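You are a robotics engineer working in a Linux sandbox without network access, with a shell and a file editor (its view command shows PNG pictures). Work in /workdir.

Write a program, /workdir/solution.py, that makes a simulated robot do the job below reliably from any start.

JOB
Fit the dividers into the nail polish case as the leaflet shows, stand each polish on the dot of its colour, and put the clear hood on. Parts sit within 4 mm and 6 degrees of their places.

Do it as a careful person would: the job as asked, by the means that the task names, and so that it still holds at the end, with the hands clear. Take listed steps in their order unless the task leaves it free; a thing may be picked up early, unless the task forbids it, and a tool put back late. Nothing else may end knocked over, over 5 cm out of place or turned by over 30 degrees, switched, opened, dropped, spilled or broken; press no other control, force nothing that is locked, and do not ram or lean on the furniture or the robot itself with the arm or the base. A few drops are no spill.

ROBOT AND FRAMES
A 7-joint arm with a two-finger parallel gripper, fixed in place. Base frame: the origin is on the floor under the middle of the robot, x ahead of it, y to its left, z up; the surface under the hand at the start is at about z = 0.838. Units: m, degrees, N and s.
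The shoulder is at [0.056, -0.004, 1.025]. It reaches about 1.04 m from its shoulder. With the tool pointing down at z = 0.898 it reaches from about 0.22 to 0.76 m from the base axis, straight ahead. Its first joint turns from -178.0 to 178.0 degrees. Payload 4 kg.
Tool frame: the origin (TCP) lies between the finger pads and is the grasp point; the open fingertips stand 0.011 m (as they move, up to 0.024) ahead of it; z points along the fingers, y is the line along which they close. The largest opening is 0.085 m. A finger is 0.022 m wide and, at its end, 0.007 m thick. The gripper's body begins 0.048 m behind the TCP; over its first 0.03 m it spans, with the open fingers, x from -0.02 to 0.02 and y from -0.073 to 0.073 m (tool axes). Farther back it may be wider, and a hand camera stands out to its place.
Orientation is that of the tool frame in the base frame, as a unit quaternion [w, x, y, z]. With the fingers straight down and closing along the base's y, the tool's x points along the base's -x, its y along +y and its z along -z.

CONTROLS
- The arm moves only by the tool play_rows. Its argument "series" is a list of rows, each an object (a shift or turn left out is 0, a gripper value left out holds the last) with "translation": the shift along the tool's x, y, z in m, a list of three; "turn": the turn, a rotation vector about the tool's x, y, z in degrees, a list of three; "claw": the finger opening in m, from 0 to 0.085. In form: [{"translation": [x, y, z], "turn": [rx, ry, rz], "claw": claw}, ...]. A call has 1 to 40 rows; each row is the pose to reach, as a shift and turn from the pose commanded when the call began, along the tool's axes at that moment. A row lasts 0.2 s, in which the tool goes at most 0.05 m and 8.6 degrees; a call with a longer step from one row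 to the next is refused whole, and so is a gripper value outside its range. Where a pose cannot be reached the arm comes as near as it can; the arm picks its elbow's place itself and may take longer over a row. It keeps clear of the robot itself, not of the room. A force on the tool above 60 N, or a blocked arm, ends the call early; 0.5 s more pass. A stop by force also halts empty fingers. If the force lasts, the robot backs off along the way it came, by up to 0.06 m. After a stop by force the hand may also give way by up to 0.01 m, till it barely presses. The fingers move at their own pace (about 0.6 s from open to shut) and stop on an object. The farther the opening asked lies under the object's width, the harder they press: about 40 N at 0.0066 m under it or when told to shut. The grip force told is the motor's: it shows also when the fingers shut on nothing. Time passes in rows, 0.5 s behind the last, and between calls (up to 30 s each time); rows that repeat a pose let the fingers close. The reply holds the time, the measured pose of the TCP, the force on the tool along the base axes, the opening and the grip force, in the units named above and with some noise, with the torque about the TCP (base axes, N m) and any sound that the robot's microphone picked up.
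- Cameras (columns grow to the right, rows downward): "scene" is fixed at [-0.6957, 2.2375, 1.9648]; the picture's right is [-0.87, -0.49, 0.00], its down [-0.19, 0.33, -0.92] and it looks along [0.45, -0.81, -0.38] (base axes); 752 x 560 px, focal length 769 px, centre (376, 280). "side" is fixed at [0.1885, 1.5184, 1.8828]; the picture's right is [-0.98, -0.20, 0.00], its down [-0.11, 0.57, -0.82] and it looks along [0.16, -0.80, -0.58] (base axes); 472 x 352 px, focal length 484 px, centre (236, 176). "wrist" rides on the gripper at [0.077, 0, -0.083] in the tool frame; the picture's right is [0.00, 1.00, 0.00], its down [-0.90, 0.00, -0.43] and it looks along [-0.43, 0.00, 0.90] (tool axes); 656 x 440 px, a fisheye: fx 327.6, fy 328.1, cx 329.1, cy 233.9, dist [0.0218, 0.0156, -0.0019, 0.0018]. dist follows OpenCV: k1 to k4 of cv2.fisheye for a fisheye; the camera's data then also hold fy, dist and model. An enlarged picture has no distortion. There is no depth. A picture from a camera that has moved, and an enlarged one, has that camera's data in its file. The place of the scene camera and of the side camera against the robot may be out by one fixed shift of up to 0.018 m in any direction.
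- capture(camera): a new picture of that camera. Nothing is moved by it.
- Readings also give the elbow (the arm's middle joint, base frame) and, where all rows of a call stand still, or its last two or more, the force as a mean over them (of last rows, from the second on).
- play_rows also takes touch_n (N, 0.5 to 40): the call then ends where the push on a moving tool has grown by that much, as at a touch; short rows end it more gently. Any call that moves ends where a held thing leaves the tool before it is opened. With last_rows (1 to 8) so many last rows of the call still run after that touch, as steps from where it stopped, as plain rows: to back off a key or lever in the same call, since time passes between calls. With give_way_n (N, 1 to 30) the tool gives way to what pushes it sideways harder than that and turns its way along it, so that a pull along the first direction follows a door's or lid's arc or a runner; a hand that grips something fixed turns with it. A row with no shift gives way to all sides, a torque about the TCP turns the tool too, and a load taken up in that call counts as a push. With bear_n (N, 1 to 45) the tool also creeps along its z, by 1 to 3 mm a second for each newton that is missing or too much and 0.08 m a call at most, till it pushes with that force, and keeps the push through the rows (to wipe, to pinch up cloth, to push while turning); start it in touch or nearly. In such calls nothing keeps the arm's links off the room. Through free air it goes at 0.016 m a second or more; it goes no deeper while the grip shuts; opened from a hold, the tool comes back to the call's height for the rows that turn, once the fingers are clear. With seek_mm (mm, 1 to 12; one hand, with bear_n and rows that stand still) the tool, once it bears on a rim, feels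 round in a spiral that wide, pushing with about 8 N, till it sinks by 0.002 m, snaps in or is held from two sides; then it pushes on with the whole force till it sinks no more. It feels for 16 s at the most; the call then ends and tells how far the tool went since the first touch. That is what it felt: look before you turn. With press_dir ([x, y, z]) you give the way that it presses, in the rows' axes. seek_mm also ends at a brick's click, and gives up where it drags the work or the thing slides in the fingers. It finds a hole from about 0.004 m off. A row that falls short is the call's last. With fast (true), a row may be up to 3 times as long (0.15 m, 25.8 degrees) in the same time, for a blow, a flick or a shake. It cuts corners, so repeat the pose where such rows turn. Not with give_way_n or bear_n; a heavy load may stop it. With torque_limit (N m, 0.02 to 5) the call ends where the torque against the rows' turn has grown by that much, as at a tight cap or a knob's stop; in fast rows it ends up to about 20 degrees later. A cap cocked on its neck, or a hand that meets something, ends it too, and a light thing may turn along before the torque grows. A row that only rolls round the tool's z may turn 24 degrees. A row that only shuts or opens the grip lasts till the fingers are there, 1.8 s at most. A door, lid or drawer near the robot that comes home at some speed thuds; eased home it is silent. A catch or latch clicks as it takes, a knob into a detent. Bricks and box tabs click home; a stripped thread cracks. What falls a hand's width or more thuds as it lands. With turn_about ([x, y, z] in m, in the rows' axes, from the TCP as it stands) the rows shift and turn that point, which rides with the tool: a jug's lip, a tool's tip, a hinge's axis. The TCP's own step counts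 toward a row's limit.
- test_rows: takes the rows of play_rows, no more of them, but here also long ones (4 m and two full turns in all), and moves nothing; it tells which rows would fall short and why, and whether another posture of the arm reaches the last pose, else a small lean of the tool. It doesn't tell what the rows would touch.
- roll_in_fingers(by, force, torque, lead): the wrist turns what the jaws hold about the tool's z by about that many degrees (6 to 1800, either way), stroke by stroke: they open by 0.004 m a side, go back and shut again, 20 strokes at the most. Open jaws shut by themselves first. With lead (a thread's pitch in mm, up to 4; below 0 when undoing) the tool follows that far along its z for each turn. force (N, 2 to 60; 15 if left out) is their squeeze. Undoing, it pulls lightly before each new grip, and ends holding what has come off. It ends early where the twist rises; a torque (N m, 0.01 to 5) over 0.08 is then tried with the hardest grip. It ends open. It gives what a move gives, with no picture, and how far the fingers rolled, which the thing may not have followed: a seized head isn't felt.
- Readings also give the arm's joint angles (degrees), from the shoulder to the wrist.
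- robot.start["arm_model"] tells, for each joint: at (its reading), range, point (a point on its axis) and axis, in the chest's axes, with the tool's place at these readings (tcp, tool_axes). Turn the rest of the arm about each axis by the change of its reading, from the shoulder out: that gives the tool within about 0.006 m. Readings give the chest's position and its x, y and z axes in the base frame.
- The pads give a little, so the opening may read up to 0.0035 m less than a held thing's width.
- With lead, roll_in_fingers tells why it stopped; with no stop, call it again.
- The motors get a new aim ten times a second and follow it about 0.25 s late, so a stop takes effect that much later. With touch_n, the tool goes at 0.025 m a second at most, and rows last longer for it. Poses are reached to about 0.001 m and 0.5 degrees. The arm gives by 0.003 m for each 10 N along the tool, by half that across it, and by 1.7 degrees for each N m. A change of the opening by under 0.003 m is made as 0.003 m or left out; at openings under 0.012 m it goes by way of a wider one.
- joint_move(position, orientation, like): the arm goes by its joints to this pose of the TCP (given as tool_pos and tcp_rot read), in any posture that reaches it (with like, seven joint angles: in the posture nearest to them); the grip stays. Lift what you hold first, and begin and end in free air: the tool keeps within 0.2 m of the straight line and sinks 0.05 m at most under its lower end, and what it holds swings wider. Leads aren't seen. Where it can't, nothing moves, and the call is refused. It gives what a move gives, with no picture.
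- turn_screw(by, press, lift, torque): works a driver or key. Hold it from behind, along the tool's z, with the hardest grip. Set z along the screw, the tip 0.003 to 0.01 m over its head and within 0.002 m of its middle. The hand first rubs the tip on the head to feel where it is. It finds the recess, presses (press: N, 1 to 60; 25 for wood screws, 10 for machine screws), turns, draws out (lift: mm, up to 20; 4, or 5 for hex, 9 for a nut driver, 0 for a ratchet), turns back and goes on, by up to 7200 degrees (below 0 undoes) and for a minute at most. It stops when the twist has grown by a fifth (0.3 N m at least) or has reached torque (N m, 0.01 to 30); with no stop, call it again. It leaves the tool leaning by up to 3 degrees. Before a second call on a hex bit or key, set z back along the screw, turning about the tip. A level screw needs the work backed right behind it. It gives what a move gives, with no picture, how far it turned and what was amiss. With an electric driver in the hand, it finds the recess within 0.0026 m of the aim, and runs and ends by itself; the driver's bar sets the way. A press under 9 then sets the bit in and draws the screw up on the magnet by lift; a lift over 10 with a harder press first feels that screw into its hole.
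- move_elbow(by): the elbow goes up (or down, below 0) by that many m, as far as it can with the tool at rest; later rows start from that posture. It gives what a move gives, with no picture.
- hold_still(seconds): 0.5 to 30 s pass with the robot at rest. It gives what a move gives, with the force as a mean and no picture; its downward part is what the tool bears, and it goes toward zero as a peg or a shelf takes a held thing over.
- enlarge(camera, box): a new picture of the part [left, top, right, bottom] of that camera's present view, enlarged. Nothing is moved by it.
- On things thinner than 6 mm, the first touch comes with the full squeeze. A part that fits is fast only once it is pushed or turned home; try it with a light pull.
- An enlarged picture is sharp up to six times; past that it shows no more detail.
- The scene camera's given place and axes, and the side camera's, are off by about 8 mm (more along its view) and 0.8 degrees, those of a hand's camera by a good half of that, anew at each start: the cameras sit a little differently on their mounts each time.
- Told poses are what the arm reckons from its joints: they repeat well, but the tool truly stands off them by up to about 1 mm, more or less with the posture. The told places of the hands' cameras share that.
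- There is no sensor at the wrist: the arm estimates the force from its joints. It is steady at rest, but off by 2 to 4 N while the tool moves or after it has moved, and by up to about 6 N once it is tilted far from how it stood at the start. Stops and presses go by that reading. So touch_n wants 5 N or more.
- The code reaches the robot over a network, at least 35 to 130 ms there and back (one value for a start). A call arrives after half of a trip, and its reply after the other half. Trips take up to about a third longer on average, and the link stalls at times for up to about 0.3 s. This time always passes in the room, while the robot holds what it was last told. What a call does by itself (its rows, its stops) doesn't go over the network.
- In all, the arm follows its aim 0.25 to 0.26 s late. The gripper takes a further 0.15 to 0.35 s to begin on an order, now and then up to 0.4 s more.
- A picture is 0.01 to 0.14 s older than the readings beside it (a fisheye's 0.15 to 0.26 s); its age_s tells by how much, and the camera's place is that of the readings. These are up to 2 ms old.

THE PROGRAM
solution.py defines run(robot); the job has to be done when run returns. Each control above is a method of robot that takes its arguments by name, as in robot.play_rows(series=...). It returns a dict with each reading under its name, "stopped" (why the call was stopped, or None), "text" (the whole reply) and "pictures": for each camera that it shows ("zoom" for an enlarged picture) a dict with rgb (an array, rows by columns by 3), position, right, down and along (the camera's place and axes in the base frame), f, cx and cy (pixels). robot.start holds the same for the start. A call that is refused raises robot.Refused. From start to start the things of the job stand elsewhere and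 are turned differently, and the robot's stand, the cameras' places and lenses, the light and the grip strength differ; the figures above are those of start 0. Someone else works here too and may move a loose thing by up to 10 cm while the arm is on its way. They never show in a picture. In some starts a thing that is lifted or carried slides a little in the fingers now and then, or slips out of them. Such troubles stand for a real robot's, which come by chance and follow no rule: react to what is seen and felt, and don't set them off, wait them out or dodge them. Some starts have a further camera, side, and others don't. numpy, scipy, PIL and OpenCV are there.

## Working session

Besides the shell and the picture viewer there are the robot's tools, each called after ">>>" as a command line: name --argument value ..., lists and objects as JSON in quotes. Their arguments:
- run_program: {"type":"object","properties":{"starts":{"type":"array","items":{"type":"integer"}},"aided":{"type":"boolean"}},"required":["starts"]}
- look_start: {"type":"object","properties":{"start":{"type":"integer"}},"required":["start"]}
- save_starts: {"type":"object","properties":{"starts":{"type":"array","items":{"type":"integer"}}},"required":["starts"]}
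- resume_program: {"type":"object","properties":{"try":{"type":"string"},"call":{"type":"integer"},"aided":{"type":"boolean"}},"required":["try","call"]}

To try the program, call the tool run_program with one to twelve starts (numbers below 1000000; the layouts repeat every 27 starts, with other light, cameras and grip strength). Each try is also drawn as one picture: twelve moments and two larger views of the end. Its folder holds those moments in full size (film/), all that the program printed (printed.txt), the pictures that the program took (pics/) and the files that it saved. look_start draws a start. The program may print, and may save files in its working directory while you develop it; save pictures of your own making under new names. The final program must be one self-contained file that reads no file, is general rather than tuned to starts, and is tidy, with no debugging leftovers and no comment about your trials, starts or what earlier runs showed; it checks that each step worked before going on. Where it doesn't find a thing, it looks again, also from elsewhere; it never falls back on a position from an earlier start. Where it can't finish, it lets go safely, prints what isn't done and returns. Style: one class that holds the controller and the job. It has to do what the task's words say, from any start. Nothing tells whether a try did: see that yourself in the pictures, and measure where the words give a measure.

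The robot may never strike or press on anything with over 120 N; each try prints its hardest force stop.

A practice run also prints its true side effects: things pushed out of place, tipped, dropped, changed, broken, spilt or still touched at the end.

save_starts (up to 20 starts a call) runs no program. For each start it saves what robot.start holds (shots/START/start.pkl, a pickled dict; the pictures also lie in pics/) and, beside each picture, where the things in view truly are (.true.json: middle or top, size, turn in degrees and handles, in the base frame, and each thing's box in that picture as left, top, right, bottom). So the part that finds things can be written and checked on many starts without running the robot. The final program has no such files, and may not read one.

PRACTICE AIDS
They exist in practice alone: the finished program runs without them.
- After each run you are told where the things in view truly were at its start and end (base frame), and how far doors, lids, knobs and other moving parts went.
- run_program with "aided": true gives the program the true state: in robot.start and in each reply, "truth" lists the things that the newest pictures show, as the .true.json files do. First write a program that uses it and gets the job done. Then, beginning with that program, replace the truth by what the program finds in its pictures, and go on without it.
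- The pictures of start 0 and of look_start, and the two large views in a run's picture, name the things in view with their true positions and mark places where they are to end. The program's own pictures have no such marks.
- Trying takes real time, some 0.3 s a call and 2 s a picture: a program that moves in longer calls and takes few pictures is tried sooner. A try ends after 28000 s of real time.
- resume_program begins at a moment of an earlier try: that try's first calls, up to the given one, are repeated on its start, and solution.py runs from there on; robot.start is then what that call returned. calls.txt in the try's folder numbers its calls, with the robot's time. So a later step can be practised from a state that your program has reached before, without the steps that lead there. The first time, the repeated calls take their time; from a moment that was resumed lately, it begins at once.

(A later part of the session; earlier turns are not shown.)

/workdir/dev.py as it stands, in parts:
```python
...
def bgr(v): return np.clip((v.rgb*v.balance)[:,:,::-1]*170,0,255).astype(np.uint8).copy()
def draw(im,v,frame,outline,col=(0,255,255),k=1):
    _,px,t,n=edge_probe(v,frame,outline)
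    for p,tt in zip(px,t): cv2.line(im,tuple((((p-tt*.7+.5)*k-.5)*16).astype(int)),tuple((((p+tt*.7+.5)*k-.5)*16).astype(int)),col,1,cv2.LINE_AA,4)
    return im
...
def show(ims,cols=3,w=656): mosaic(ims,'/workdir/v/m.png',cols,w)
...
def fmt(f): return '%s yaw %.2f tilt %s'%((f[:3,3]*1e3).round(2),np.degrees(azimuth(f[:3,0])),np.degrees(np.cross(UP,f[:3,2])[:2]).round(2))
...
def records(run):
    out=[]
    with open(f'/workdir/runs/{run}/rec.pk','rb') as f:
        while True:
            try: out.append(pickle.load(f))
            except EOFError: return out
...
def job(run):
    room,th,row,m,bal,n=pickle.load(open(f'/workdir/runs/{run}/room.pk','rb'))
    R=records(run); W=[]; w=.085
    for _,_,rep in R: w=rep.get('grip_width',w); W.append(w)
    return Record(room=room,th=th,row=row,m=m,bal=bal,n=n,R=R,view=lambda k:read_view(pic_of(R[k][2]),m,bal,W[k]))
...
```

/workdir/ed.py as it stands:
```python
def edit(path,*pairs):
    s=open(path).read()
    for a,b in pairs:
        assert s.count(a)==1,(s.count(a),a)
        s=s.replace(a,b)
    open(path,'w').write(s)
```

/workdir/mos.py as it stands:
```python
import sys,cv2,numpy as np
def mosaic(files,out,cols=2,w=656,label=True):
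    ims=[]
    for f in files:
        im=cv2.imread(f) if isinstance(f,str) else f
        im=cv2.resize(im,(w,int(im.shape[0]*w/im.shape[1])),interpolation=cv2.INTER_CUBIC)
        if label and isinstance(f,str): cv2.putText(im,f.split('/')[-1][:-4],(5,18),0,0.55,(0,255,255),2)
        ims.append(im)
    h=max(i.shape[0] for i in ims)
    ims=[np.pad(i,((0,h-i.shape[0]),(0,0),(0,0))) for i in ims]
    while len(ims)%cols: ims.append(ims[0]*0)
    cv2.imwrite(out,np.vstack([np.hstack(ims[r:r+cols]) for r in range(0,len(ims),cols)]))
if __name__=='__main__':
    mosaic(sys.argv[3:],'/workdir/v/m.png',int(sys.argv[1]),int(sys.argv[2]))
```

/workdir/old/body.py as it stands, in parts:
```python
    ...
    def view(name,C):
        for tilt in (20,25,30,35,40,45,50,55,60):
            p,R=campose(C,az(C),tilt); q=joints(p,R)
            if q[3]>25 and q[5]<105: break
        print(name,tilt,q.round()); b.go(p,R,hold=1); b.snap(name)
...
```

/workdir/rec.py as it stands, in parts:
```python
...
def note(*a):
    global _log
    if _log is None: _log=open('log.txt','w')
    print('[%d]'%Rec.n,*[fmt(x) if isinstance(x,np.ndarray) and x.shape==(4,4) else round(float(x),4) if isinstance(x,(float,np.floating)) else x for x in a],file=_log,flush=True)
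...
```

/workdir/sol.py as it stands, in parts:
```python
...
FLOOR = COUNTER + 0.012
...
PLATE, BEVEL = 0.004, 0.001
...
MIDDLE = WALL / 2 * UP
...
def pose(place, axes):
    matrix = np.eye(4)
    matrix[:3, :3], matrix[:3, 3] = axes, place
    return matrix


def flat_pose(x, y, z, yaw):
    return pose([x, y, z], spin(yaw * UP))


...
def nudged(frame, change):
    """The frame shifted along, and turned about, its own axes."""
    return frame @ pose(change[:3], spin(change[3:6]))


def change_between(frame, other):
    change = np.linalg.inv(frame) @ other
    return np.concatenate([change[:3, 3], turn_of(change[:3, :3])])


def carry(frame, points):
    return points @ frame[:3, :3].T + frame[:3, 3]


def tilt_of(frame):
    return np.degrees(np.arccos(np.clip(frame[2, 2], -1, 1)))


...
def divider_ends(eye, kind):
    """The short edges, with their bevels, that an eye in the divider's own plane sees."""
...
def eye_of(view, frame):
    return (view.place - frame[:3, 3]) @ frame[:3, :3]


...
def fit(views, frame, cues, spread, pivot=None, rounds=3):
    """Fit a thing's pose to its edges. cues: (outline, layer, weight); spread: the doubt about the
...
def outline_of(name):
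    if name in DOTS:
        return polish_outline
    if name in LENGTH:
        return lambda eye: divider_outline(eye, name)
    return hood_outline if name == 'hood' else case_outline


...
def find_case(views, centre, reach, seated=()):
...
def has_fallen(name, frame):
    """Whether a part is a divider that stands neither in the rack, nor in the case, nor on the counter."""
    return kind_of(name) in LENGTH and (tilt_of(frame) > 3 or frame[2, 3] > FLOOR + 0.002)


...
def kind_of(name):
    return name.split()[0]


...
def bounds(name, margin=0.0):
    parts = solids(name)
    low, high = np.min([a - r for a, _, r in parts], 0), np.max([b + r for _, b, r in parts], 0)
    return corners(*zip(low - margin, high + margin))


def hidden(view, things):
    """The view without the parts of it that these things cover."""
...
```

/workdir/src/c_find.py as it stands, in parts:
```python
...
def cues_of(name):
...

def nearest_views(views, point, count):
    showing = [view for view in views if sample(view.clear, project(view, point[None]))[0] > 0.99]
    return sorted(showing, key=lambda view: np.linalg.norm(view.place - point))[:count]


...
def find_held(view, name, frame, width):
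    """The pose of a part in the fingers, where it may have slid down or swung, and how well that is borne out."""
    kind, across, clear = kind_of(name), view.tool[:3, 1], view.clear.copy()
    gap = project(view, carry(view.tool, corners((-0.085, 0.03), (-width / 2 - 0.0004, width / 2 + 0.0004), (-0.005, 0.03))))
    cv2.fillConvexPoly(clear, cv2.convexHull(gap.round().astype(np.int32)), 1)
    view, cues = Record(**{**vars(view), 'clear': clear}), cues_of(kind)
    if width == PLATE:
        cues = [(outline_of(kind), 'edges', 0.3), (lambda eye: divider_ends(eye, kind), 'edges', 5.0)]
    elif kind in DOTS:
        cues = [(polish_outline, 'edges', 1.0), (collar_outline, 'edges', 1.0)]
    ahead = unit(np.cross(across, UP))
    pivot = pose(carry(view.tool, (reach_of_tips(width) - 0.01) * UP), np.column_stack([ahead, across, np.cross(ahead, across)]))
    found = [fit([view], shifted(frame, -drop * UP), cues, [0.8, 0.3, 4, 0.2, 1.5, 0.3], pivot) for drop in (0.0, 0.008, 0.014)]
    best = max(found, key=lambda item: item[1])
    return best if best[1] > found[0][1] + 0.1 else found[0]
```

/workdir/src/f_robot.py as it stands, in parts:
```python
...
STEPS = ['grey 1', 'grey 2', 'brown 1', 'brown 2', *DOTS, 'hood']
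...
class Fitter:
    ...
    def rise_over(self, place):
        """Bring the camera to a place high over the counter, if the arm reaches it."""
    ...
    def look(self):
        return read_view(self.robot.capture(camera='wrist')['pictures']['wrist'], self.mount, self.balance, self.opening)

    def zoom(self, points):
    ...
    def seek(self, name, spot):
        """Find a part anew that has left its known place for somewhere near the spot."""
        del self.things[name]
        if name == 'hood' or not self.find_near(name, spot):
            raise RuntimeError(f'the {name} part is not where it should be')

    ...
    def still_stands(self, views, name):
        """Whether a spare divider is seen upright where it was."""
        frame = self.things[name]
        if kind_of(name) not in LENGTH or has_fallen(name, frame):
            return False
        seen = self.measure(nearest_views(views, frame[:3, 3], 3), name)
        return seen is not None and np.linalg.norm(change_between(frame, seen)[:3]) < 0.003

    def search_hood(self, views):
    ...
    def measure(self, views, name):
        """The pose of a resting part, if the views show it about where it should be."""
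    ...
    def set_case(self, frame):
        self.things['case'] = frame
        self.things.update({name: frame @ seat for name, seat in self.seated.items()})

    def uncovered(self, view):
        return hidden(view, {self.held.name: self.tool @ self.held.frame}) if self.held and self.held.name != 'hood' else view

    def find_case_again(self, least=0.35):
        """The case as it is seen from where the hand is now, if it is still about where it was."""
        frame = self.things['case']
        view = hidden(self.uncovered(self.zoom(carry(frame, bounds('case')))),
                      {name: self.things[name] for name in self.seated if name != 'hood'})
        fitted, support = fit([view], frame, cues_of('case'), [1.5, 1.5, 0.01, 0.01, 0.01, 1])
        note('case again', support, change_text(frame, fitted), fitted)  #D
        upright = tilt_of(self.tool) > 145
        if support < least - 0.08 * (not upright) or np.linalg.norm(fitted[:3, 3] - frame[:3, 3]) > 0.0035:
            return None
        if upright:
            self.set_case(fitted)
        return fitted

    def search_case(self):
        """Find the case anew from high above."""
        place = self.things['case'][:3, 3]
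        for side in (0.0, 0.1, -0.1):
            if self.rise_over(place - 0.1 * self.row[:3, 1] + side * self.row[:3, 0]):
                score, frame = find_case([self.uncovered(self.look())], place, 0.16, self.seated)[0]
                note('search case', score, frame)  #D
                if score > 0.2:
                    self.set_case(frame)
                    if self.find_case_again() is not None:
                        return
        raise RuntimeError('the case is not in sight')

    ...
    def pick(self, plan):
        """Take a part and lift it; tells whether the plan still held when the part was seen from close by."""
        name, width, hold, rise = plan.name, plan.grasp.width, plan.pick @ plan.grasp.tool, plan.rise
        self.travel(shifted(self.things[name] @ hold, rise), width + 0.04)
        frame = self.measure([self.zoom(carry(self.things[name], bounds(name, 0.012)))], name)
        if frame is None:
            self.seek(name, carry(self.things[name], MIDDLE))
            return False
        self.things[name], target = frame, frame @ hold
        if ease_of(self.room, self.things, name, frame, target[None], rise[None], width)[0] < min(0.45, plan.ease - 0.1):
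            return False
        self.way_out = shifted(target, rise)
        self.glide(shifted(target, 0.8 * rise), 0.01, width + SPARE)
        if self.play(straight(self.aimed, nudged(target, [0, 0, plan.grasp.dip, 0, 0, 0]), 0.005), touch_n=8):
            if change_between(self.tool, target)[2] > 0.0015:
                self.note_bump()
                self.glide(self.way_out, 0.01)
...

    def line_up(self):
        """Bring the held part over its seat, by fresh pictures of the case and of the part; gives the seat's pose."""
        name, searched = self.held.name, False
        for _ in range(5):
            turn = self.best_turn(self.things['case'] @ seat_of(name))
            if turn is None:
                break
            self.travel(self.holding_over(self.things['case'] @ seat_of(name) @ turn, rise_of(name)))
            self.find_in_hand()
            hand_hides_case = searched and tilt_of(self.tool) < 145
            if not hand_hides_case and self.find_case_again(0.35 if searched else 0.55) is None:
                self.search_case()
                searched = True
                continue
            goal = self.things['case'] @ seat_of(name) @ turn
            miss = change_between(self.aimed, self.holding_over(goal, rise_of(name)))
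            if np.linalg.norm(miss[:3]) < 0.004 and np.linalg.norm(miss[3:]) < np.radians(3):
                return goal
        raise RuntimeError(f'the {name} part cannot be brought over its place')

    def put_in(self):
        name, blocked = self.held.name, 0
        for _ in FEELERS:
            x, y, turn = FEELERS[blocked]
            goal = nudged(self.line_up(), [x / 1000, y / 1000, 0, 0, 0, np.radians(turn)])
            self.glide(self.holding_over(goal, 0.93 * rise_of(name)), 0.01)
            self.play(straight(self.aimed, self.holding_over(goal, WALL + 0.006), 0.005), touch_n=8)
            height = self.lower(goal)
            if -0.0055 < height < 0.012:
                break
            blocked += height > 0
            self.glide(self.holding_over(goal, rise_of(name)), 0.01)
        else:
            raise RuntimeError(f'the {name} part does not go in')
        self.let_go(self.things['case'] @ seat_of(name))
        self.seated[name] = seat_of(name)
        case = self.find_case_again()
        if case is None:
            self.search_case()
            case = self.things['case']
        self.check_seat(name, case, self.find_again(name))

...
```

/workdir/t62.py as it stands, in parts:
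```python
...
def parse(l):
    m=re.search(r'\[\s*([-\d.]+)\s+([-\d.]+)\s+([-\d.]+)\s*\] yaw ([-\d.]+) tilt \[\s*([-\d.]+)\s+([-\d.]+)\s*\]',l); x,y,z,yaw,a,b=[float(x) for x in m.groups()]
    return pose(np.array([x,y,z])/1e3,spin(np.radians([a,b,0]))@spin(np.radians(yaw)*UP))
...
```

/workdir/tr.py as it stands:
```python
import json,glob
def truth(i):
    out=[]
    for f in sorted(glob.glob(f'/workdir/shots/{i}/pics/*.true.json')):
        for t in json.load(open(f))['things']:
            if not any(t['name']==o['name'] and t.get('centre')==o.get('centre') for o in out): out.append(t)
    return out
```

```bash
cd /workdir && cat > t63.py <<'E'
from t62 import *
import sys
res=[]
for run in sys.argv[1:]:
    J=job(run); L=open(f'runs/{run}/log.txt').read().splitlines()
    for i,l in enumerate(L):
        m=re.match(r'\[(\d+)\] again (grey|brown) ',l)
        if not m or 'SEAT' in L[i+1]: continue
        k=int(m.group(1)); kind=m.group(2); f=parse(l)
        if J.R[k][0]!='enlarge' or has_fallen(kind,f) or 'PLAN' not in ''.join(L[i-4:i]): continue
        v=J.view(k); T=min([t for t in J.R[k][2]['truth'] if kind in t['name']],key=lambda t:np.linalg.norm(f[:3,3]-t['centre']))
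        ex=lambda g:(g[:3,3]-T['centre'])@f[:3,0]*1e3
        cues=[(outline_of(kind),'edges',.3),(lambda e:divider_ends(e,kind),'edges',5.0)]
        out=[]
        for d in (0,-.004,.004):
            g,s=fit([v],nudged(f,[d,0,0,0,0,0]),cues,[2.5,.3,.05,.2,.05,.2]); out.append((s,ex(g)))
        res.append([ex(f)]+[o[1] for o in out]+[max(out)[1]])
        if max(abs(np.array(res[-1])))>1.7: print(run[4:],k,kind,'was %+.1f eye y %.0f'%(ex(f),eye_of(v,f)[1]*1e3),' | '.join('%.2f %+.1f'%o for o in out),flush=True)
res=np.array(res); print(len(res),res.mean(0).round(2),res.std(0).round(2))
E
OMP_NUM_THREADS=1 python3 t63.py 026_start171 026_start16{2,3,4,5,7,8,9} 020_start1{00,05,12,14,15} 020_start9{6,8,9}
```

```text
start171 187 brown was -5.4 eye y -2 0.78 -0.5 | 0.72 -1.8 | 0.77 -0.4
start171 280 brown was -4.6 eye y -2 0.79 -0.3 | 0.74 -1.6 | 0.79 -0.3
start162 68 grey was -1.8 eye y 3 0.88 -1.3 | 0.89 -1.3 | 0.87 -1.3
start114 107 brown was -0.6 eye y 2 0.72 -1.8 | 0.72 -1.8 | 0.76 -1.6
start114 141 brown was -0.6 eye y 2 0.78 -1.7 | 0.77 -1.7 | 0.78 -1.7
start115 143 brown was +0.2 eye y -2 0.72 -1.0 | 0.72 -5.1 | 0.72 -1.0
71 [ 0.04 -0.25 -0.42 -0.19 -0.26] [1.16 0.56 0.83 0.57 0.58]
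```

```bash
cd /workdir && python3 - <<'E'
from ed import edit
edit('src/c_find.py',
("""        cues = [(outline_of(kind), 'edges', 0.3), (lambda eye: divider_ends(eye, kind), 'edges', 5.0)]
""","""        cues = edge_on_cues(kind)
"""),
("""def nearest_views(""",
"""def edge_on_cues(kind):
    return [(outline_of(kind), 'edges', 0.3), (lambda eye: divider_ends(eye, kind), 'edges', 5.0)]


def nearest_views("""))
edit('src/f_robot.py',
("""        seen = self.measure(nearest_views(views, frame[:3, 3], 3), name)
        return seen is not None and np.linalg.norm(change_between(frame, seen)[:3]) < 0.003
""",
"""        seen, support = fit(nearest_views(views, frame[:3, 3], 3), frame, cues_of(kind_of(name)), [4, 3, 0.5, 2, 0.1, 2])
        return support > 0.55 and np.linalg.norm(change_between(frame, seen)[:3]) < 0.003
"""),
("""        frame = self.measure([self.zoom(carry(self.things[name], bounds(name, 0.012)))], name)
        if frame is None:
            self.seek(name, carry(self.things[name], MIDDLE))
            return False
""",
"""        view = self.zoom(carry(self.things[name], bounds(name, 0.012)))
        frame = self.measure([view], name)
        if frame is None:
            self.seek(name, carry(self.things[name], MIDDLE))
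            return False
        if width == PLATE and not has_fallen(name, frame):
            frame, _ = fit([view], frame, edge_on_cues(kind_of(name)), [2.5, 0.3, 0.05, 0.2, 0.05, 0.2])
"""))
E
grep -h "lowered" runs/026_*/log.txt runs/025_*/log.txt runs/020_*/log.txt | awk '$3>0.012' | wc -l; grep -h "lowered" runs/026_*/log.txt runs/025_*/log.txt runs/020_*/log.txt | wc -l;  grep -B12 -E "lowered 0\.0(1[2-9]|[2-9])" runs/02[056]_*/log.txt | grep -E "in hand|lowered" | grep -v start171 | sed 's/ tilt.*//; s/runs.//; s/.log.txt//' | cut -c1-130
```

```text
38
380
020_start114-[337] in hand hood 0.3545 d[-0.   0.   0.6] r[-0.  -0.6  0. ] [463.5 399.  939.1] yaw -44.8
020_start114:[341] lowered 0.0341
020_start114-[344] in hand hood 0.4057 d[-0.   0.   0.9] r[-0.  -0.2  0. ] [468.1 399.7 939. ] yaw -45.7
020_start114:[348] lowered 0.0328
020_start114-[351] in hand hood 0.3979 d[-0.  -0.  -0.5] r[0.  0.7 0. ] [469.1 399.3 939.7] yaw -45.7
020_start114:[355] lowered 0.0341
020_start114-[358] in hand hood 0.4096 d[-0.  -0.  -0.2] r[-0.   0.8  0. ] [467.8 400.7 939.7] yaw -45.7
020_start114:[362] lowered 0.0338
020_start114-[365] in hand hood 0.4805 d[-0.1  0.   0.2] r[-0.   0.6 -0. ] [468.3 399.8 939.5] yaw -45.7
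020_start114:[369] lowered 0.0336
020_start98-[105] in hand brown 1 0.8167 d[0.7 0.2 1.7] r[ 0.  -0.6  0. ] [455.6 342.6 922.6] yaw 38.5
020_start98:[109] lowered 0.0295
020_start98-[147] in hand brown 2 0.6374 d[0.6 0.1 0.8] r[ 0.  -0.1  0.1] [428.3 378.8 924.4] yaw 38.5
020_start98:[151] lowered 0.0303
025_start145-[139] in hand brown 2 0.8747 d[-0.  -0.   0.6] r[0.  0.2 0. ] [443.3 405.6 924. ] yaw 44.7
025_start145:[143] lowered 0.031
025_start149-[208] in hand teal 0.4788 d[ 0.2 -0.1 -2.4] r[ 0.  -0.3  0. ] [411.2 163.5 945. ] yaw 140.7
025_start149:[211] lowered 0.0125
025_start149-[216] in hand teal 0.3707 d[ 0.  -0.   0.4] r[-0.  -0.3  0. ] [480.8 130.7 941.9] yaw 29.9
025_start149:[219] lowered 0.0125
025_start149-[222] in hand teal 0.4505 d[ 0.   0.  -1.4] r[-0. -0.  0.] [410.3 163.6 943.4] yaw 98.4
025_start149:[225] lowered 0.0138
025_start149-[229] in hand teal 0.5067 d[ 0.  -0.   2.5] r[-0.   0.1  0. ] [430.5 101.  940.2] yaw 131.8
025_start149:[232] lowered 0.0124
025_start149-[238] in hand teal 0.3362 d[-0.1 -0.  -0.8] r[-0.  -0.3  0. ] [480.3 130.8 943. ] yaw 158.8
025_start149:[241] lowered 0.0134
025_start149-[244] in hand teal 0.4149 d[-0.1 -0.  -1.7] r[ 0.  -0.2 -0. ] [410.7 162.9 944.4] yaw 109.4
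025_start149:[247] lowered 0.015
025_start149-[251] in hand teal 0.5049 d[-0.2 -0.  -0.6] r[ 0.   0.3 -0. ] [430.4 101.9 942.9] yaw -103.8
025_start149:[254] lowered 0.0151
025_start149-[260] in hand teal 0.3449 d[-0.1  0.  -0.2] r[ 0. -0. -0.] [480.4 130.5 942.4] yaw 143.9
025_start149:[263] lowered 0.0156
026_start162-[337] in hand yellow 0.8842 d[0.6 0.1 0.4] r[-0.   0.3  0.1] [ 555.9 -145.4  939.3] yaw -151.2
026_start162:[340] lowered 0.034
026_start162-[343] in hand yellow 0.9045 d[-0.7 -0.1 -0.1] r[0.  0.4 0. ] [ 555.9 -146.7  940.2] yaw -151.6
026_start162:[347] lowered 0.0347
026_start162-[350] in hand yellow 0.9045 d[ 0.2 -0.1  0.2] r[ 0. -0.  0.] [ 555.4 -146.   939.4] yaw -151.4
026_start162:[354] lowered 0.0345
026_start162-[357] in hand yellow 0.8988 d[-0.4  0.1 -0.1] r[-0.   0.2  0. ] [ 555.5 -145.6  939.9] yaw -151.6
026_start162:[361] lowered 0.0349
026_start165-[249] in hand brown 2 0.8329 d[-0.1  0.1  0.8] r[-0.   0.2  0. ] [350.8 450.6 924.1] yaw 46.9
026_start165:[253] lowered 0.0301
```

```bash
cd /workdir && grep -E '^\[(3[2-7][0-9])\]' runs/026_start162/log.txt | grep -v route | sed 's/ tilt.*//; s/ err.*q \[[^]]*\]//' | cut -c1-150 | grep -v "play" ; python3 - <<'E'
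from dev import *
R=records('026_start162')
last=None
for k,(n,kw,r) in enumerate(R):
    T=[t for t in r.get('truth',[]) if t['name']=='nail polish case']
    if T:
        c=(T[0]['centre'],T[0]['yaw'])
        if c!=last: print(k,n,c); last=c
E
```

```text
[321] again yellow 0.6747 0.6747 d[ 0.4  0.  -0.6] r[-0.  -0.3  0. ] [493.7 220.1 852.7] yaw 89.6
[329] in hand yellow 0.8886 d[-1.4  0.  -0.6] r[-0.   0.2  0.1] [ 543.8 -144.2  941.1] yaw -150.9
[330] case again 0.4394 d[-1.9  1.5  0. ] r[ 0.  -0.   0.1] [585.8 -97.7 850. ] yaw -91.0
[333] search case 0.6292 [597.7 -99.9 850. ] yaw -91.3
[334] case again 0.4589 d[ 0.6 -0.7  0. ] r[-0.  0.  0.] [ 597.  -100.5  850. ] yaw -91.3
[337] in hand yellow 0.8842 d[0.6 0.1 0.4] r[-0.   0.3  0.1] [ 555.9 -145.4  939.3] yaw -151.2
[340] lowered 0.034
[343] in hand yellow 0.9045 d[-0.7 -0.1 -0.1] r[0.  0.4 0. ] [ 555.9 -146.7  940.2] yaw -151.6
[344] case again 0.4936 d[-2.7  2.1  0. ] r[-0.   0.   0.3] [599.1 -97.8 850. ] yaw -91.0
[347] lowered 0.0347
[350] in hand yellow 0.9045 d[ 0.2 -0.1  0.2] r[ 0. -0.  0.] [ 555.4 -146.   939.4] yaw -151.4
[351] case again 0.4756 d[0.2 2.4 0. ] r[-0.   0.   0.2] [ 599.4 -100.7  850. ] yaw -91.1
[354] lowered 0.0345
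[357] in hand yellow 0.8988 d[-0.4  0.1 -0.1] r[-0.   0.2  0. ] [ 555.5 -145.6  939.9] yaw -151.6
[358] case again 0.4864 d[-2.4  2.4  0. ] r[-0.   0.   0.3] [599.5 -98.1 850. ] yaw -91.0
[361] lowered 0.0349
[364] in hand yellow 0.9111 d[ 0.1 -0.1  0.1] r[ 0. -0. -0.] [ 555.8 -145.9  939.4] yaw -151.3
[365] case again 0.4746 d[-2.6  2.6  0. ] r[-0.   0.   0.3] [599.6 -98.  850. ] yaw -91.0
[368] search case 0.2318 [ 666.1 -100.9  850. ] yaw 89.7
[369] case again 0.2448 d[ 0.4 -0.5  0. ] r[-0.  -0.   0.5] [ 666.6 -100.5  850. ] yaw 90.1
[371] search case 0.7689 [586.2 -98.6 850. ] yaw -91.1
[372] case again 0.7215 d[ 1.1 -0.9 -0. ] r[ 0.   0.  -0.2] [585.2 -99.8 850. ] yaw -91.3
[374] in hand yellow 0.8999 d[2.1 0.  1. ] r[-0.   0.1  0. ] [ 544.3 -144.6  937.2] yaw -151.2
[377] lowered 0.0007
0 start ([0.583, -0.1, 0.861], -91.0)
```

```bash
cd /workdir && cat > t64.py <<'E'
from dev import *
J=job('026_start162'); ims=[]
true=flat_pose(.5838,-.0998,FLOOR,np.radians(-91.1)); bad=flat_pose(.597,-.1005,FLOOR,np.radians(-91.3))
for k in (330,333,334,371,372,344):
    v=J.view(k); im=bgr(v); print(k,J.R[k][0],v.place.round(3),round(180-tilt_of(v.tool)))
    draw(im,v,true,case_outline,(0,255,0)); draw(im,v,bad,case_outline,(0,0,255)); ims.append(im)
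show(ims,3,620)
E
python3 t64.py
```

```text
330 enlarge [ 0.436 -0.199  0.962] 71
333 capture [ 0.482 -0.104  1.268] 20
334 enlarge [ 0.482 -0.104  1.268] 20
371 capture [ 0.494 -0.204  1.268] 20
372 enlarge [ 0.494 -0.204  1.268] 20
344 enlarge [ 0.448 -0.2    0.961] 70
```

View /workdir/v/m.png

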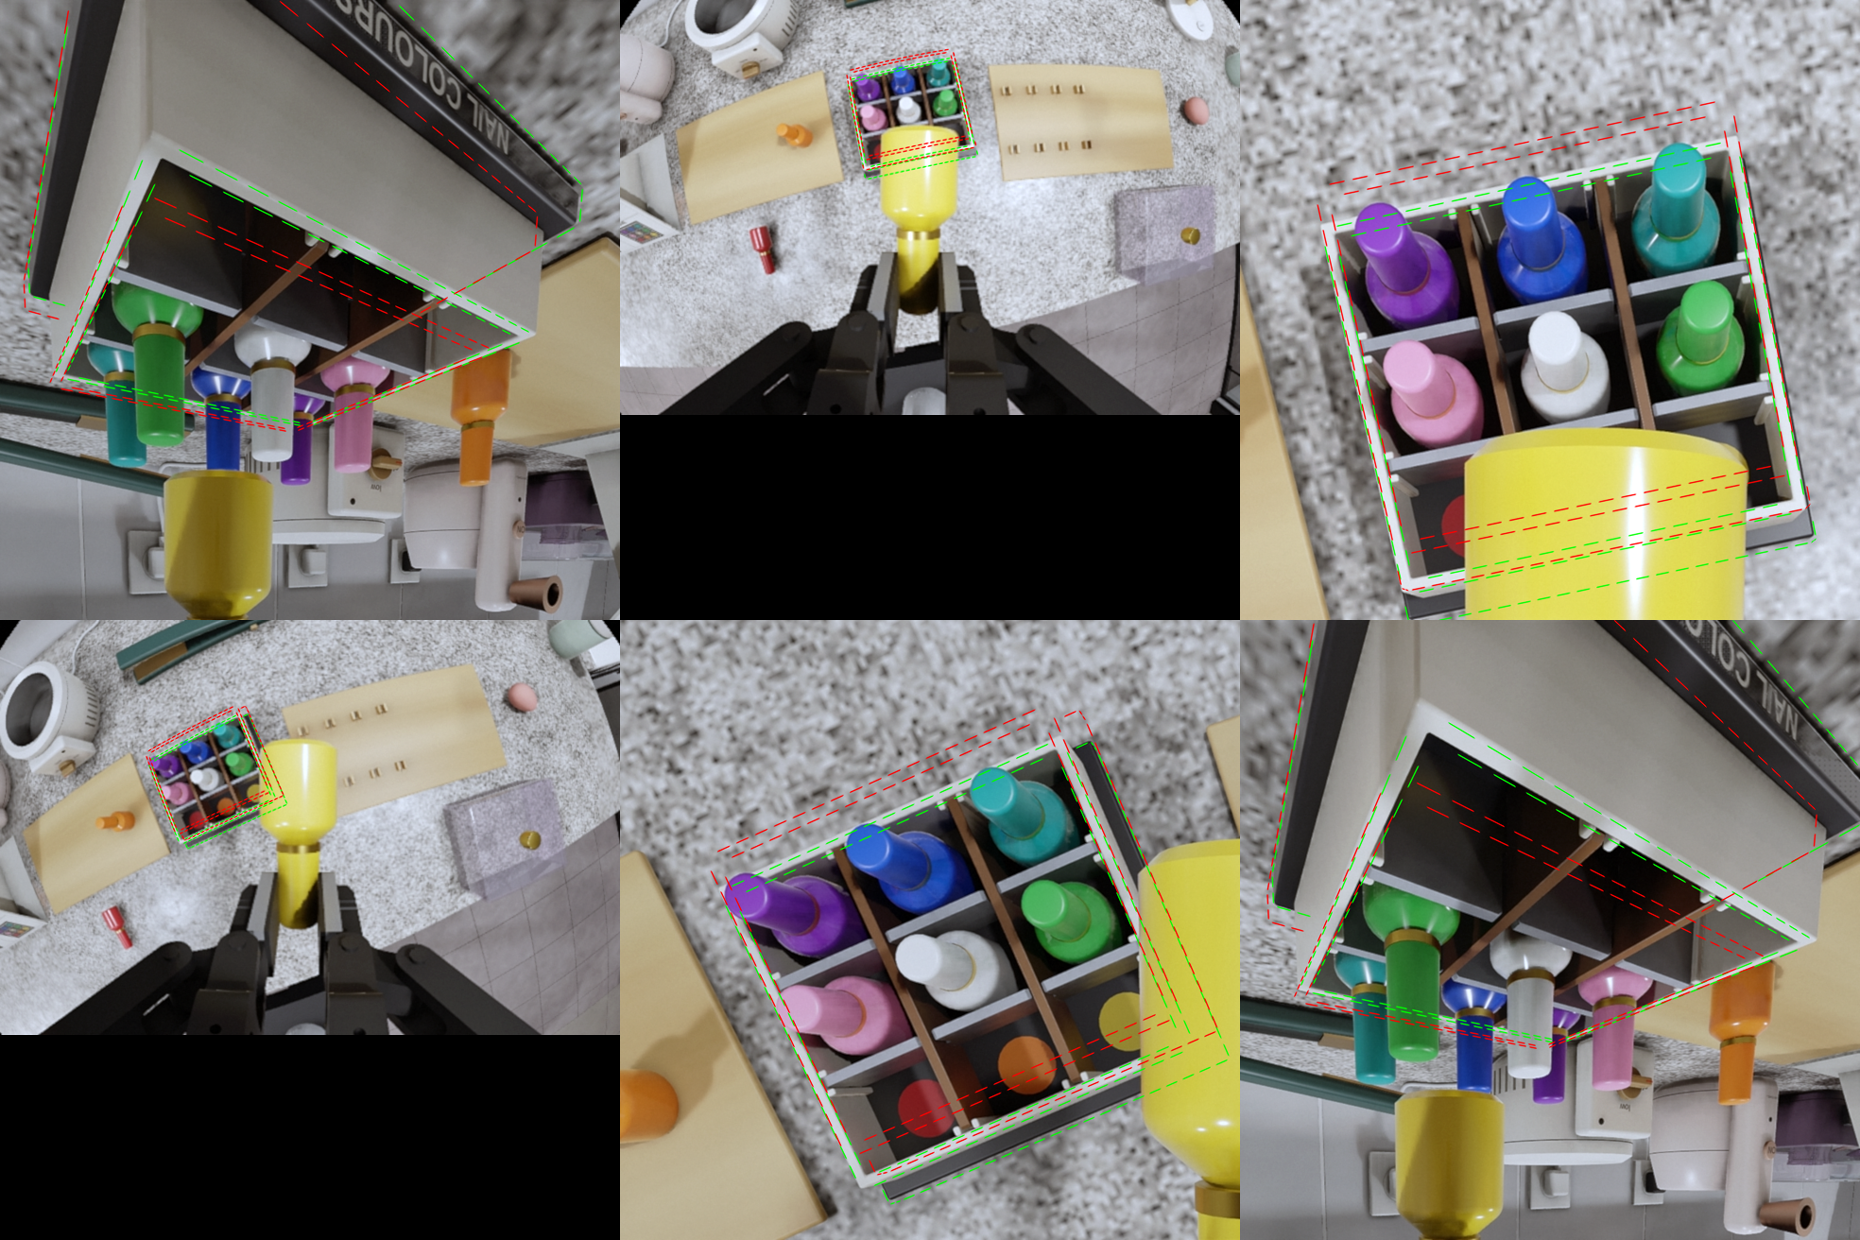

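```bash
cd /workdir && grep -h -A1 "search case" runs/02*/log.txt runs/01[89]*/log.txt | grep -E "search case|case again" | sed 's/ r\[[^]]*\]//; s/ tilt.*//' | paste - - | awk '{print $4,$(NF>12?12:12)}' >/dev/null; python3 - <<'E'
import glob,re,numpy as np
rows=[];tilted=[]
for f in sorted(glob.glob('runs/02[0-6]_*/log.txt')):
    L=open(f).read().splitlines()
    for i,l in enumerate(L):
        m=re.match(r'\[(\d+)\] search case ([-\d.]+)',l)
        if m:
            m2=re.match(r'\[(\d+)\] case again ([-\d.]+)',L[i+1]) if i+1<len(L) else None
            prev=[x for x in L[max(0,i-9):i] if 'case again' in x or 'hood' in x]
            rows.append((float(m.group(2)),float(m2.group(2)) if m2 else -1,f[5:-8],m.group(1),prev[-1].split(']',1)[1][:22] if prev else ''))
rows.sort(); print(len(rows))
for r in rows[:14]: print(r)
print([ (r[4][12:17]) for r in rows if 'case again' in r[4]])
E
```

```text
173
(0.2209, 0.1856, '020_start100', '252', ' case again 0.4425 d[-')
(0.2318, 0.2448, '026_start162', '368', ' case again 0.4746 d[-')
(0.2548, 0.2293, '020_start100', '318', ' case again 0.4484 d[-')
(0.3012, 0.2464, '025_start156', '884', ' case again 0.4807 d[ ')
(0.3059, 0.2652, '025_start147', '639', ' case again 0.4232 d[ ')
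(0.3109, 0.3901, '025_start147', '778', ' case again 0.3431 d[0')
(0.3135, 0.238, '025_start156', '873', '')
(0.3183, 0.3658, '025_start147', '631', '')
(0.3247, 0.3956, '025_start147', '909', ' case again 0.4247 d[-')
(0.3325, 0.3975, '025_start147', '786', ' case again 0.4173 d[ ')
(0.3331, 0.1838, '025_start156', '581', ' case again 0.3499 d[ ')
(0.3364, 0.3431, '025_start147', '775', '')
(0.3498, 0.4298, '025_start146', '677', '')
(0.3589, 0.4762, '025_start146', '685', ' case again 0.4623 d[ ')
['0.442', '0.474', '0.448', '0.480', '0.423', '0.343', '0.424', '0.417', '0.349', '0.462', '0.439', '0.470', '0.238', '0.246', '0.265', '0.463', '0.183', '0.439', '0.457', '0.244', '0.229', '0.289', '0.543', '0.185', '0.128', '0.137', '0.106', '0.101', '0.005', '0.201', '0.094', '0.490', '0.111', '0.1 d', '0.113', '0.1 d', '0.097', '0.125', '0.098', '0.101', '0.117', '0.194', '0.0 d', '0.25 ', '0.215', '0.053', '0.333']
```

```bash
cd /workdir && grep -nE "case again|search case|lowered|PLAN" runs/020_start100/log.txt | sed 's/ r\[[^]]*\]//; s/ tilt.*//' | awk -F'[][]' '$2>238 && $2<335' | cut -c1-130; python3 - <<'E'
import glob,re,numpy as np
print('---- low case-again with context')
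for f in sorted(glob.glob('runs/02[0-6]_*/log.txt')):
    if re.search('025_start(146|147|156)',f): continue
    L=open(f).read().splitlines(); plan=''
    for i,l in enumerate(L):
        if 'PLAN' in l: plan=re.sub(r'\[.*?\]','',l)[:70]
        m=re.match(r'\[(\d+)\] case again ([-\d.]+) (d\[.*?\])',l)
        if m and float(m.group(2))<.55 and 'search' not in L[i-1] and 'hood' not in plan: print(f[5:-8],m.groups(),plan)
E
```

```text
307:[249] case again 0.4425 d[-1.  -0.6 -0. ] [442.  384.3 849.9] yaw -49.3
311:[252] search case 0.2209 [502.1 443.5 850. ] yaw 138.1
312:[253] case again 0.1856 d[-0.4  1.7 -0. ] [501.2 442.1 850. ] yaw 138.4
315:[255] search case 0.8909 [442.  385.6 850. ] yaw -48.6
316:[256] case again 0.8031 d[ 1.2 -1.  -0. ] [442. 384. 850.] yaw -48.9
321:[260] case again 0.5796 d[-1.   0.2 -0. ] [441.5 384.9 850. ] yaw -48.7
325:[263] lowered 0.0005
329:[267] case again 0.5577 d[-1.  -0.1 -0. ] [441.3 384.7 850. ] yaw -48.7
332:[268] PLAN pink seat m24.5 e1.95 w16 lean 0>0 q7 5>-8 [0.   0.   0.09]
344:[278] case again 0.8748 d[ 0.4  0.8 -0. ] [442.8 384.3 850. ] yaw -48.9
348:[281] lowered -0.0004
352:[285] case again 0.8737 d[ 0.1 -0.2  0. ] [442.7 384.1 850. ] yaw -48.7
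355:[286] PLAN yellow seat m22.4 e1.35 w16 lean 15>15 q7 128>0 [0.   0.   0.09]
369:[298] case again 0.7804 d[ 0.5  0.2 -0. ] [443.2 383.9 850. ] yaw -48.8
373:[301] lowered -0.0011
377:[305] case again 0.7434 d[-0.1 -0.  -0. ] [443.1 383.9 850. ] yaw -48.8
380:[306] PLAN orange seat m20.6 e2.02 w16 lean 22>70 q7 -65>16 [0.   0.   0.09]
392:[316] case again 0.4484 d[-0.2  0.8  0. ] [443.6 384.6 850. ] yaw -48.7
395:[318] search case 0.2548 [505.3 435.5 850. ] yaw 127.5
396:[319] case again 0.2293 d[ 0.1 -0.1 -0. ] [505.3 435.6 850. ] yaw 127.7
399:[321] search case 0.7997 [441.9 386.1 850. ] yaw -48.5
400:[322] case again 0.7597 d[ 1.6 -1.4  0. ] [441.9 383.9 850. ] yaw -48.9
405:[326] case again 0.4991 d[0.5 1.8 0. ] [443.6 384.7 850. ] yaw -48.8
409:[329] lowered 0.0003
413:[333] case again 0.4461 d[0.8 1.8 0. ] [443.8 384.4 850. ] yaw -48.8
416:[334] PLAN red seat m23.7 e2.03 w16 lean 10>10 q7 -101>4 [0.   0.   0.09]
---- low case-again with context
020_start100 ('249', '0.4425', 'd[-1.  -0.6 -0. ]')  PLAN white seat m20.6 e2.17 w16 lean 30>60 q7 -100>21 
020_start100 ('316', '0.4484', 'd[-0.2  0.8  0. ]')  PLAN orange seat m20.6 e2.02 w16 lean 22>70 q7 -65>16 
020_start100 ('326', '0.4991', 'd[0.5 1.8 0. ]')  PLAN orange seat m20.6 e2.02 w16 lean 22>70 q7 -65>16 
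020_start100 ('333', '0.4461', 'd[0.8 1.8 0. ]')  PLAN orange seat m20.6 e2.02 w16 lean 22>70 q7 -65>16 
020_start96 ('270', '0.4775', 'd[ 0.7 -0.4 -0. ]')  PLAN yellow seat m20.1 e1.59 w16 lean 22>70 q7 -81>-11 
020_start96 ('277', '0.4945', 'd[ 0.8 -0.  -0. ]')  PLAN yellow seat m20.1 e1.59 w16 lean 22>70 q7 -81>-11 
020_start98 ('246', '0.5446', 'd[ 0.7  2.7 -0. ]')  PLAN green seat m19.4 e1.39 w16 lean 32>60 q7 131>-27 
020_start98 ('253', '0.5479', 'd[ 0.6  2.7 -0. ]')  PLAN green seat m19.4 e1.39 w16 lean 32>60 q7 131>-27 
020_start99 ('163', '0.1134', 'd[-0.  -0.3 -0. ]')  PLAN teal seat m18.1 e1.44 w16 lean 22>70 q7 110>-139 
020_start99 ('170', '0.0056', 'd[ 0.1 -0.6  0. ]')  PLAN teal seat m18.1 e1.44 w16 lean 22>70 q7 110>-139 
020_start99 ('176', '0.1376', 'd[ 0.2 -0.2  0. ]')  PLAN teal seat m18.1 e1.44 w16 lean 22>70 q7 110>-139 
020_start99 ('182', '0.1', 'd[ 0.5 -0.3  0. ]')  PLAN teal seat m18.1 e1.44 w16 lean 22>70 q7 110>-139 
020_start99 ('188', '0.1015', 'd[0.1 0.  0. ]')  PLAN teal seat m18.1 e1.44 w16 lean 22>70 q7 110>-139 
020_start99 ('263', '0.2012', 'd[0.5 0.  0. ]')  PLAN teal seat m18.1 e1.44 w16 lean 22>70 q7 111>-139 
020_start99 ('269', '0.1112', 'd[0.3 0.1 0. ]')  PLAN teal seat m18.1 e1.44 w16 lean 22>70 q7 111>-139 
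020_start99 ('275', '0.1', 'd[ 0.5 -0.4  0. ]')  PLAN teal seat m18.1 e1.44 w16 lean 22>70 q7 111>-139 
020_start99 ('281', '0.106', 'd[-0.  -0.1 -0. ]')  PLAN teal seat m18.1 e1.44 w16 lean 22>70 q7 111>-139 
020_start99 ('287', '0.2151', 'd[ 0.4 -0.3  0. ]')  PLAN teal seat m18.1 e1.44 w16 lean 22>70 q7 111>-139 
020_start99 ('362', '0.1016', 'd[ 0.3 -0.3  0. ]')  PLAN teal seat m18.2 e1.44 w16 lean 22>70 q7 111>-139 
020_start99 ('368', '0.1945', 'd[-0.1  0.1 -0. ]')  PLAN teal seat m18.2 e1.44 w16 lean 22>70 q7 111>-139 
020_start99 ('374', '0.0947', 'd[ 0.  -0.2  0. ]')  PLAN teal seat m18.2 e1.44 w16 lean 22>70 q7 111>-139 
020_start99 ('380', '0.1254', 'd[ 0. -0.  0.]')  PLAN teal seat m18.2 e1.44 w16 lean 22>70 q7 111>-139 
020_start99 ('386', '0.1178', 'd[ 0.6 -0.1  0. ]')  PLAN teal seat m18.2 e1.44 w16 lean 22>70 q7 111>-139 
020_start99 ('461', '0.1285', 'd[ 0.3 -0.   0. ]')  PLAN teal seat m18.1 e1.44 w16 lean 22>70 q7 112>-139 
020_start99 ('467', '0.0', 'd[ 0. -0.  0.]')  PLAN teal seat m18.1 e1.44 w16 lean 22>70 q7 112>-139 
020_start99 ('473', '0.0985', 'd[-0.  -0.1 -0. ]')  PLAN teal seat m18.1 e1.44 w16 lean 22>70 q7 112>-139 
020_start99 ('479', '0.25', 'd[0.5 0.3 0. ]')  PLAN teal seat m18.1 e1.44 w16 lean 22>70 q7 112>-139 
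020_start99 ('485', '0.0978', 'd[-0.2  0.  -0. ]')  PLAN teal seat m18.1 e1.44 w16 lean 22>70 q7 112>-139 
021_start110 ('324', '0.5492', 'd[ 0.4 -1.  -0. ]')  PLAN green seat m20.5 e2.22 w16 lean 30>60 q7 -99>-28 
021_start113 ('308', '0.5179', 'd[ 0.2  0.2 -0. ]')  PLAN purple seat m20.0 e1.47 w16 lean 25>65 q7 -97>19 
021_start118 ('319', '0.3333', 'd[0.  0.3 0. ]')  PLAN blue seat m16.9 e0.91 w16 lean 16>75 q7 59>-137 
025_start145 ('324', '0.4825', 'd[ 0.4 -0.4  0. ]')  PLAN green seat m19.9 e1.63 w16 lean 22>70 q7 78>-11 
025_start145 ('331', '0.4781', 'd[-3.1 -0.6  0. ]')  PLAN green seat m19.9 e1.63 w16 lean 22>70 q7 78>-11 
025_start145 ('369', '0.549', 'd[-0.2 -0.2 -0. ]')  PLAN pink seat m21.6 e2.10 w16 lean 30>30 q7 -102>102 
025_start151 ('305', '0.0535', 'd[-0.   0.1  0. ]')  PLAN purple seat m17.7 e1.32 w16 lean 11>80 q7 -103>-149 
026_start162 ('330', '0.4394', 'd[-1.9  1.5  0. ]')  PLAN yellow seat m20.6 e2.19 w16 lean 21>70 q7 -72>-13 
026_start162 ('344', '0.4936', 'd[-2.7  2.1  0. ]')  PLAN yellow seat m20.6 e2.19 w16 lean 21>70 q7 -72>-13 
026_start162 ('351', '0.4756', 'd[0.2 2.4 0. ]')  PLAN yellow seat m20.6 e2.19 w16 lean 21>70 q7 -72>-13 
026_start162 ('358', '0.4864', 'd[-2.4  2.4  0. ]')  PLAN yellow seat m20.6 e2.19 w16 lean 21>70 q7 -72>-13 
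026_start162 ('365', '0.4746', 'd[-2.6  2.6  0. ]')  PLAN yellow seat m20.6 e2.19 w16 lean 21>70 q7 -72>-13 
026_start162 ('381', '0.4426', 'd[-2.1  0.6 -0. ]')  PLAN yellow seat m20.6 e2.19 w16 lean 21>70 q7 -72>-13 
026_start162 ('458', '0.4634', 'd[-0.5  2.8 -0. ]')  PLAN red seat m19.3 e1.18 w16 lean 25>70 q7 77>19 
026_start163 ('391', '0.4574', 'd[-0.3  1.1 -0. ]')  PLAN yellow seat m20.8 e1.90 w16 lean 20>70 q7 -63>-19 
026_start164 ('268', '0.5434', 'd[ 0.2 -0.4  0. ]')  PLAN green seat m21.3 e2.13 w16 lean 35>35 q7 -97>-92 
026_start164 ('282', '0.5416', 'd[0.2 0.1 0. ]')  PLAN green seat m21.3 e2.13 w16 lean 35>35 q7 -97>-92 
026_start167 ('307', '0.4904', 'd[-0.1 -0.5  0. ]')  PLAN pink seat m21.7 e1.80 w16 lean 25>25 q7 -110>101 
026_start167 ('313', '0.4715', 'd[ 0.4 -0.2 -0. ]')  PLAN pink seat m21.7 e1.80 w16 lean 25>25 q7 -110>101 
026_start167 ('320', '0.4498', 'd[ 0.3  0.5 -0. ]')  PLAN pink seat m21.7 e1.80 w16 lean 25>25 q7 -110>101 
026_start167 ('398', '0.4745', 'd[-0.3  1.   0. ]')  PLAN yellow seat m21.3 e1.88 w16 lean 25>55 q7 -54>26 
```

```bash
cd /workdir && python3 - <<'E'
from ed import edit
edit('src/f_robot.py',
('''    def find_case_again(self, least=0.35):
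        """The case as it is seen from where the hand is now, if it is still about where it was."""
        frame = self.things['case']
        view = hidden(self.uncovered(self.zoom(carry(frame, bounds('case')))),
                      {name: self.things[name] for name in self.seated if name != 'hood'})
''',
'''    def hand_is_upright(self):
        return tilt_of(self.tool) > 145

    def find_case_again(self, least=0.35, frame=None):
        """The case as it is seen from where the hand is now, if it is about where it was, or at the given pose."""
        frame = self.things['case'] if frame is None else frame
        view = hidden(self.uncovered(self.zoom(carry(frame, bounds('case')))),
                      {name: frame @ seat for name, seat in self.seated.items() if name != 'hood'})
'''),
('''        upright = tilt_of(self.tool) > 145
        if support < least - 0.08 * (not upright) or np.linalg.norm(fitted[:3, 3] - frame[:3, 3]) > 0.0035:
            return None
        if upright:
''','''        if support < least or np.linalg.norm(fitted[:3, 3] - frame[:3, 3]) > 0.0035:
            return None
        if self.hand_is_upright():
'''),
('''        """Find the case anew from high above."""
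        place = self.things['case'][:3, 3]
        for side in (0.0, 0.1, -0.1):
            if self.rise_over(place - 0.1 * self.row[:3, 1] + side * self.row[:3, 0]):
                score, frame = find_case([self.uncovered(self.look())], place, 0.16, self.seated)[0]
                note('search case', score, frame)  #D
                if score > 0.2:
                    self.set_case(frame)
                    if self.find_case_again() is not None:
                        return
''','''        """Find the case anew from high above, and from both sides, as a held part hides what lies straight ahead."""
        place, views = self.things['case'][:3, 3], []
        for side in (0.12, -0.12, 0.0, 0.2, -0.2):
            if self.rise_over(place - 0.1 * self.row[:3, 1] + side * self.row[:3, 0]):
                views.append(self.uncovered(self.look()))
                score, frame = find_case(views, place, 0.16, self.seated)[0] if len(views) > 1 else (0.0, None)
                note('search case', score, frame)  #D
                if score > 0.25 and self.find_case_again(0.33, frame) is not None:
                    return
'''),
('''    def line_up(self):
        """Bring the held part over its seat, by fresh pictures of the case and of the part; gives the seat's pose."""
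''','''    def line_up(self, in_doubt):
        """Bring the held part over its seat, by fresh pictures of the case and of the part; gives the seat's pose.
        A hand that leans far sees little of the case, so that any doubt is then settled from above."""
'''),
('''            hand_hides_case = searched and tilt_of(self.tool) < 145
            if not hand_hides_case and self.find_case_again(0.35 if searched else 0.55) is None:
''','''            if self.hand_is_upright():
                sure = self.find_case_again(0.35 if searched else 0.5) is not None
            else:
                sure = searched or not in_doubt and self.find_case_again(0.4) is not None
            if not sure:
'''),
("nudged(self.line_up(), [","nudged(self.line_up(blocked > 0), ["),
)
E
cat > t65.py <<'E'
from dev import *
J=job('026_start162'); seated={n:0 for n in STEPS[:10]}
V=[J.view(333),J.view(371)]
for views in ([V[0]],[V[1]],V):
    print([(round(float(s),2),fmt(f)) for s,f in find_case(views,np.array([.584,-.1,.85]),.16,seated)])
E
python3 t65.py;  grep -E '^\[(33[0-9]|34[0-9]|35[0-9]|36[0-9]|37[0-9])\]' runs/020_start114/log.txt | grep -vE "route|play" | sed 's/ tilt.*//' | cut -c1-150
```

```text
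[(0.33, '[ 591.32 -101.18  850.  ] yaw -96.07 tilt [-0. -0.]'), (0.2, '[ 667.66 -104.94  850.  ] yaw 89.99 tilt [-0. -0.]')]
[(0.74, '[586.1  -98.67 850.  ] yaw -91.10 tilt [0. 0.]'), (0.22, '[ 646.35 -118.9   850.  ] yaw -36.61 tilt [ 0. -0.]')]
[(0.69, '[586.12 -99.1  850.  ] yaw -91.17 tilt [0. 0.]'), (0.23, '[ 667.34 -100.74  850.  ] yaw 89.89 tilt [ 0. -0.]')]
[330] again hood 0.7216 1.0 d[-0.3  0.4  0.1] r[-0.  -0.   0.1] [601.8 -28.  838.1] yaw 137.5
[337] in hand hood 0.3545 d[-0.   0.   0.6] r[-0.  -0.6  0. ] [463.5 399.  939.1] yaw -44.8
[338] case again 0.7169 d[0.7 0.9 0. ] r[-0.   0.  -0.2] [467.3 400.3 850. ] yaw -45.4
[341] lowered 0.0341
[344] in hand hood 0.4057 d[-0.   0.   0.9] r[-0.  -0.2  0. ] [468.1 399.7 939. ] yaw -45.7
[345] case again 0.657 d[-0.2 -0.2  0. ] r[-0.   0.   0.1] [467.  400.3 850. ] yaw -45.3
[348] lowered 0.0328
[351] in hand hood 0.3979 d[-0.  -0.  -0.5] r[0.  0.7 0. ] [469.1 399.3 939.7] yaw -45.7
[352] case again 0.6739 d[-0.1 -0.   0. ] r[-0.  0.  0.] [466.9 400.3 850. ] yaw -45.3
[355] lowered 0.0341
[358] in hand hood 0.4096 d[-0.  -0.  -0.2] r[-0.   0.8  0. ] [467.8 400.7 939.7] yaw -45.7
[359] case again 0.6882 d[ 0.5 -0.   0. ] r[ 0.   0.  -0.1] [467.3 399.9 850. ] yaw -45.4
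[362] lowered 0.0338
[365] in hand hood 0.4805 d[-0.1  0.   0.2] r[-0.   0.6 -0. ] [468.3 399.8 939.5] yaw -45.7
[366] case again 0.5993 d[-0.5 -0.   0. ] r[-0.   0.   0.1] [466.9 400.3 850. ] yaw -45.3
[369] lowered 0.0336
[372] in hand hood 0.5086 d[-0.1 -0.  -0.3] r[ 0.   1.1 -0. ] [468.5 400.8 939.8] yaw -45.0
[373] case again 0.6443 d[0.2 0.2 0. ] r[-0.  0. -0.] [467.1 400.3 850. ] yaw -45.4
[376] lowered -0.0001
```

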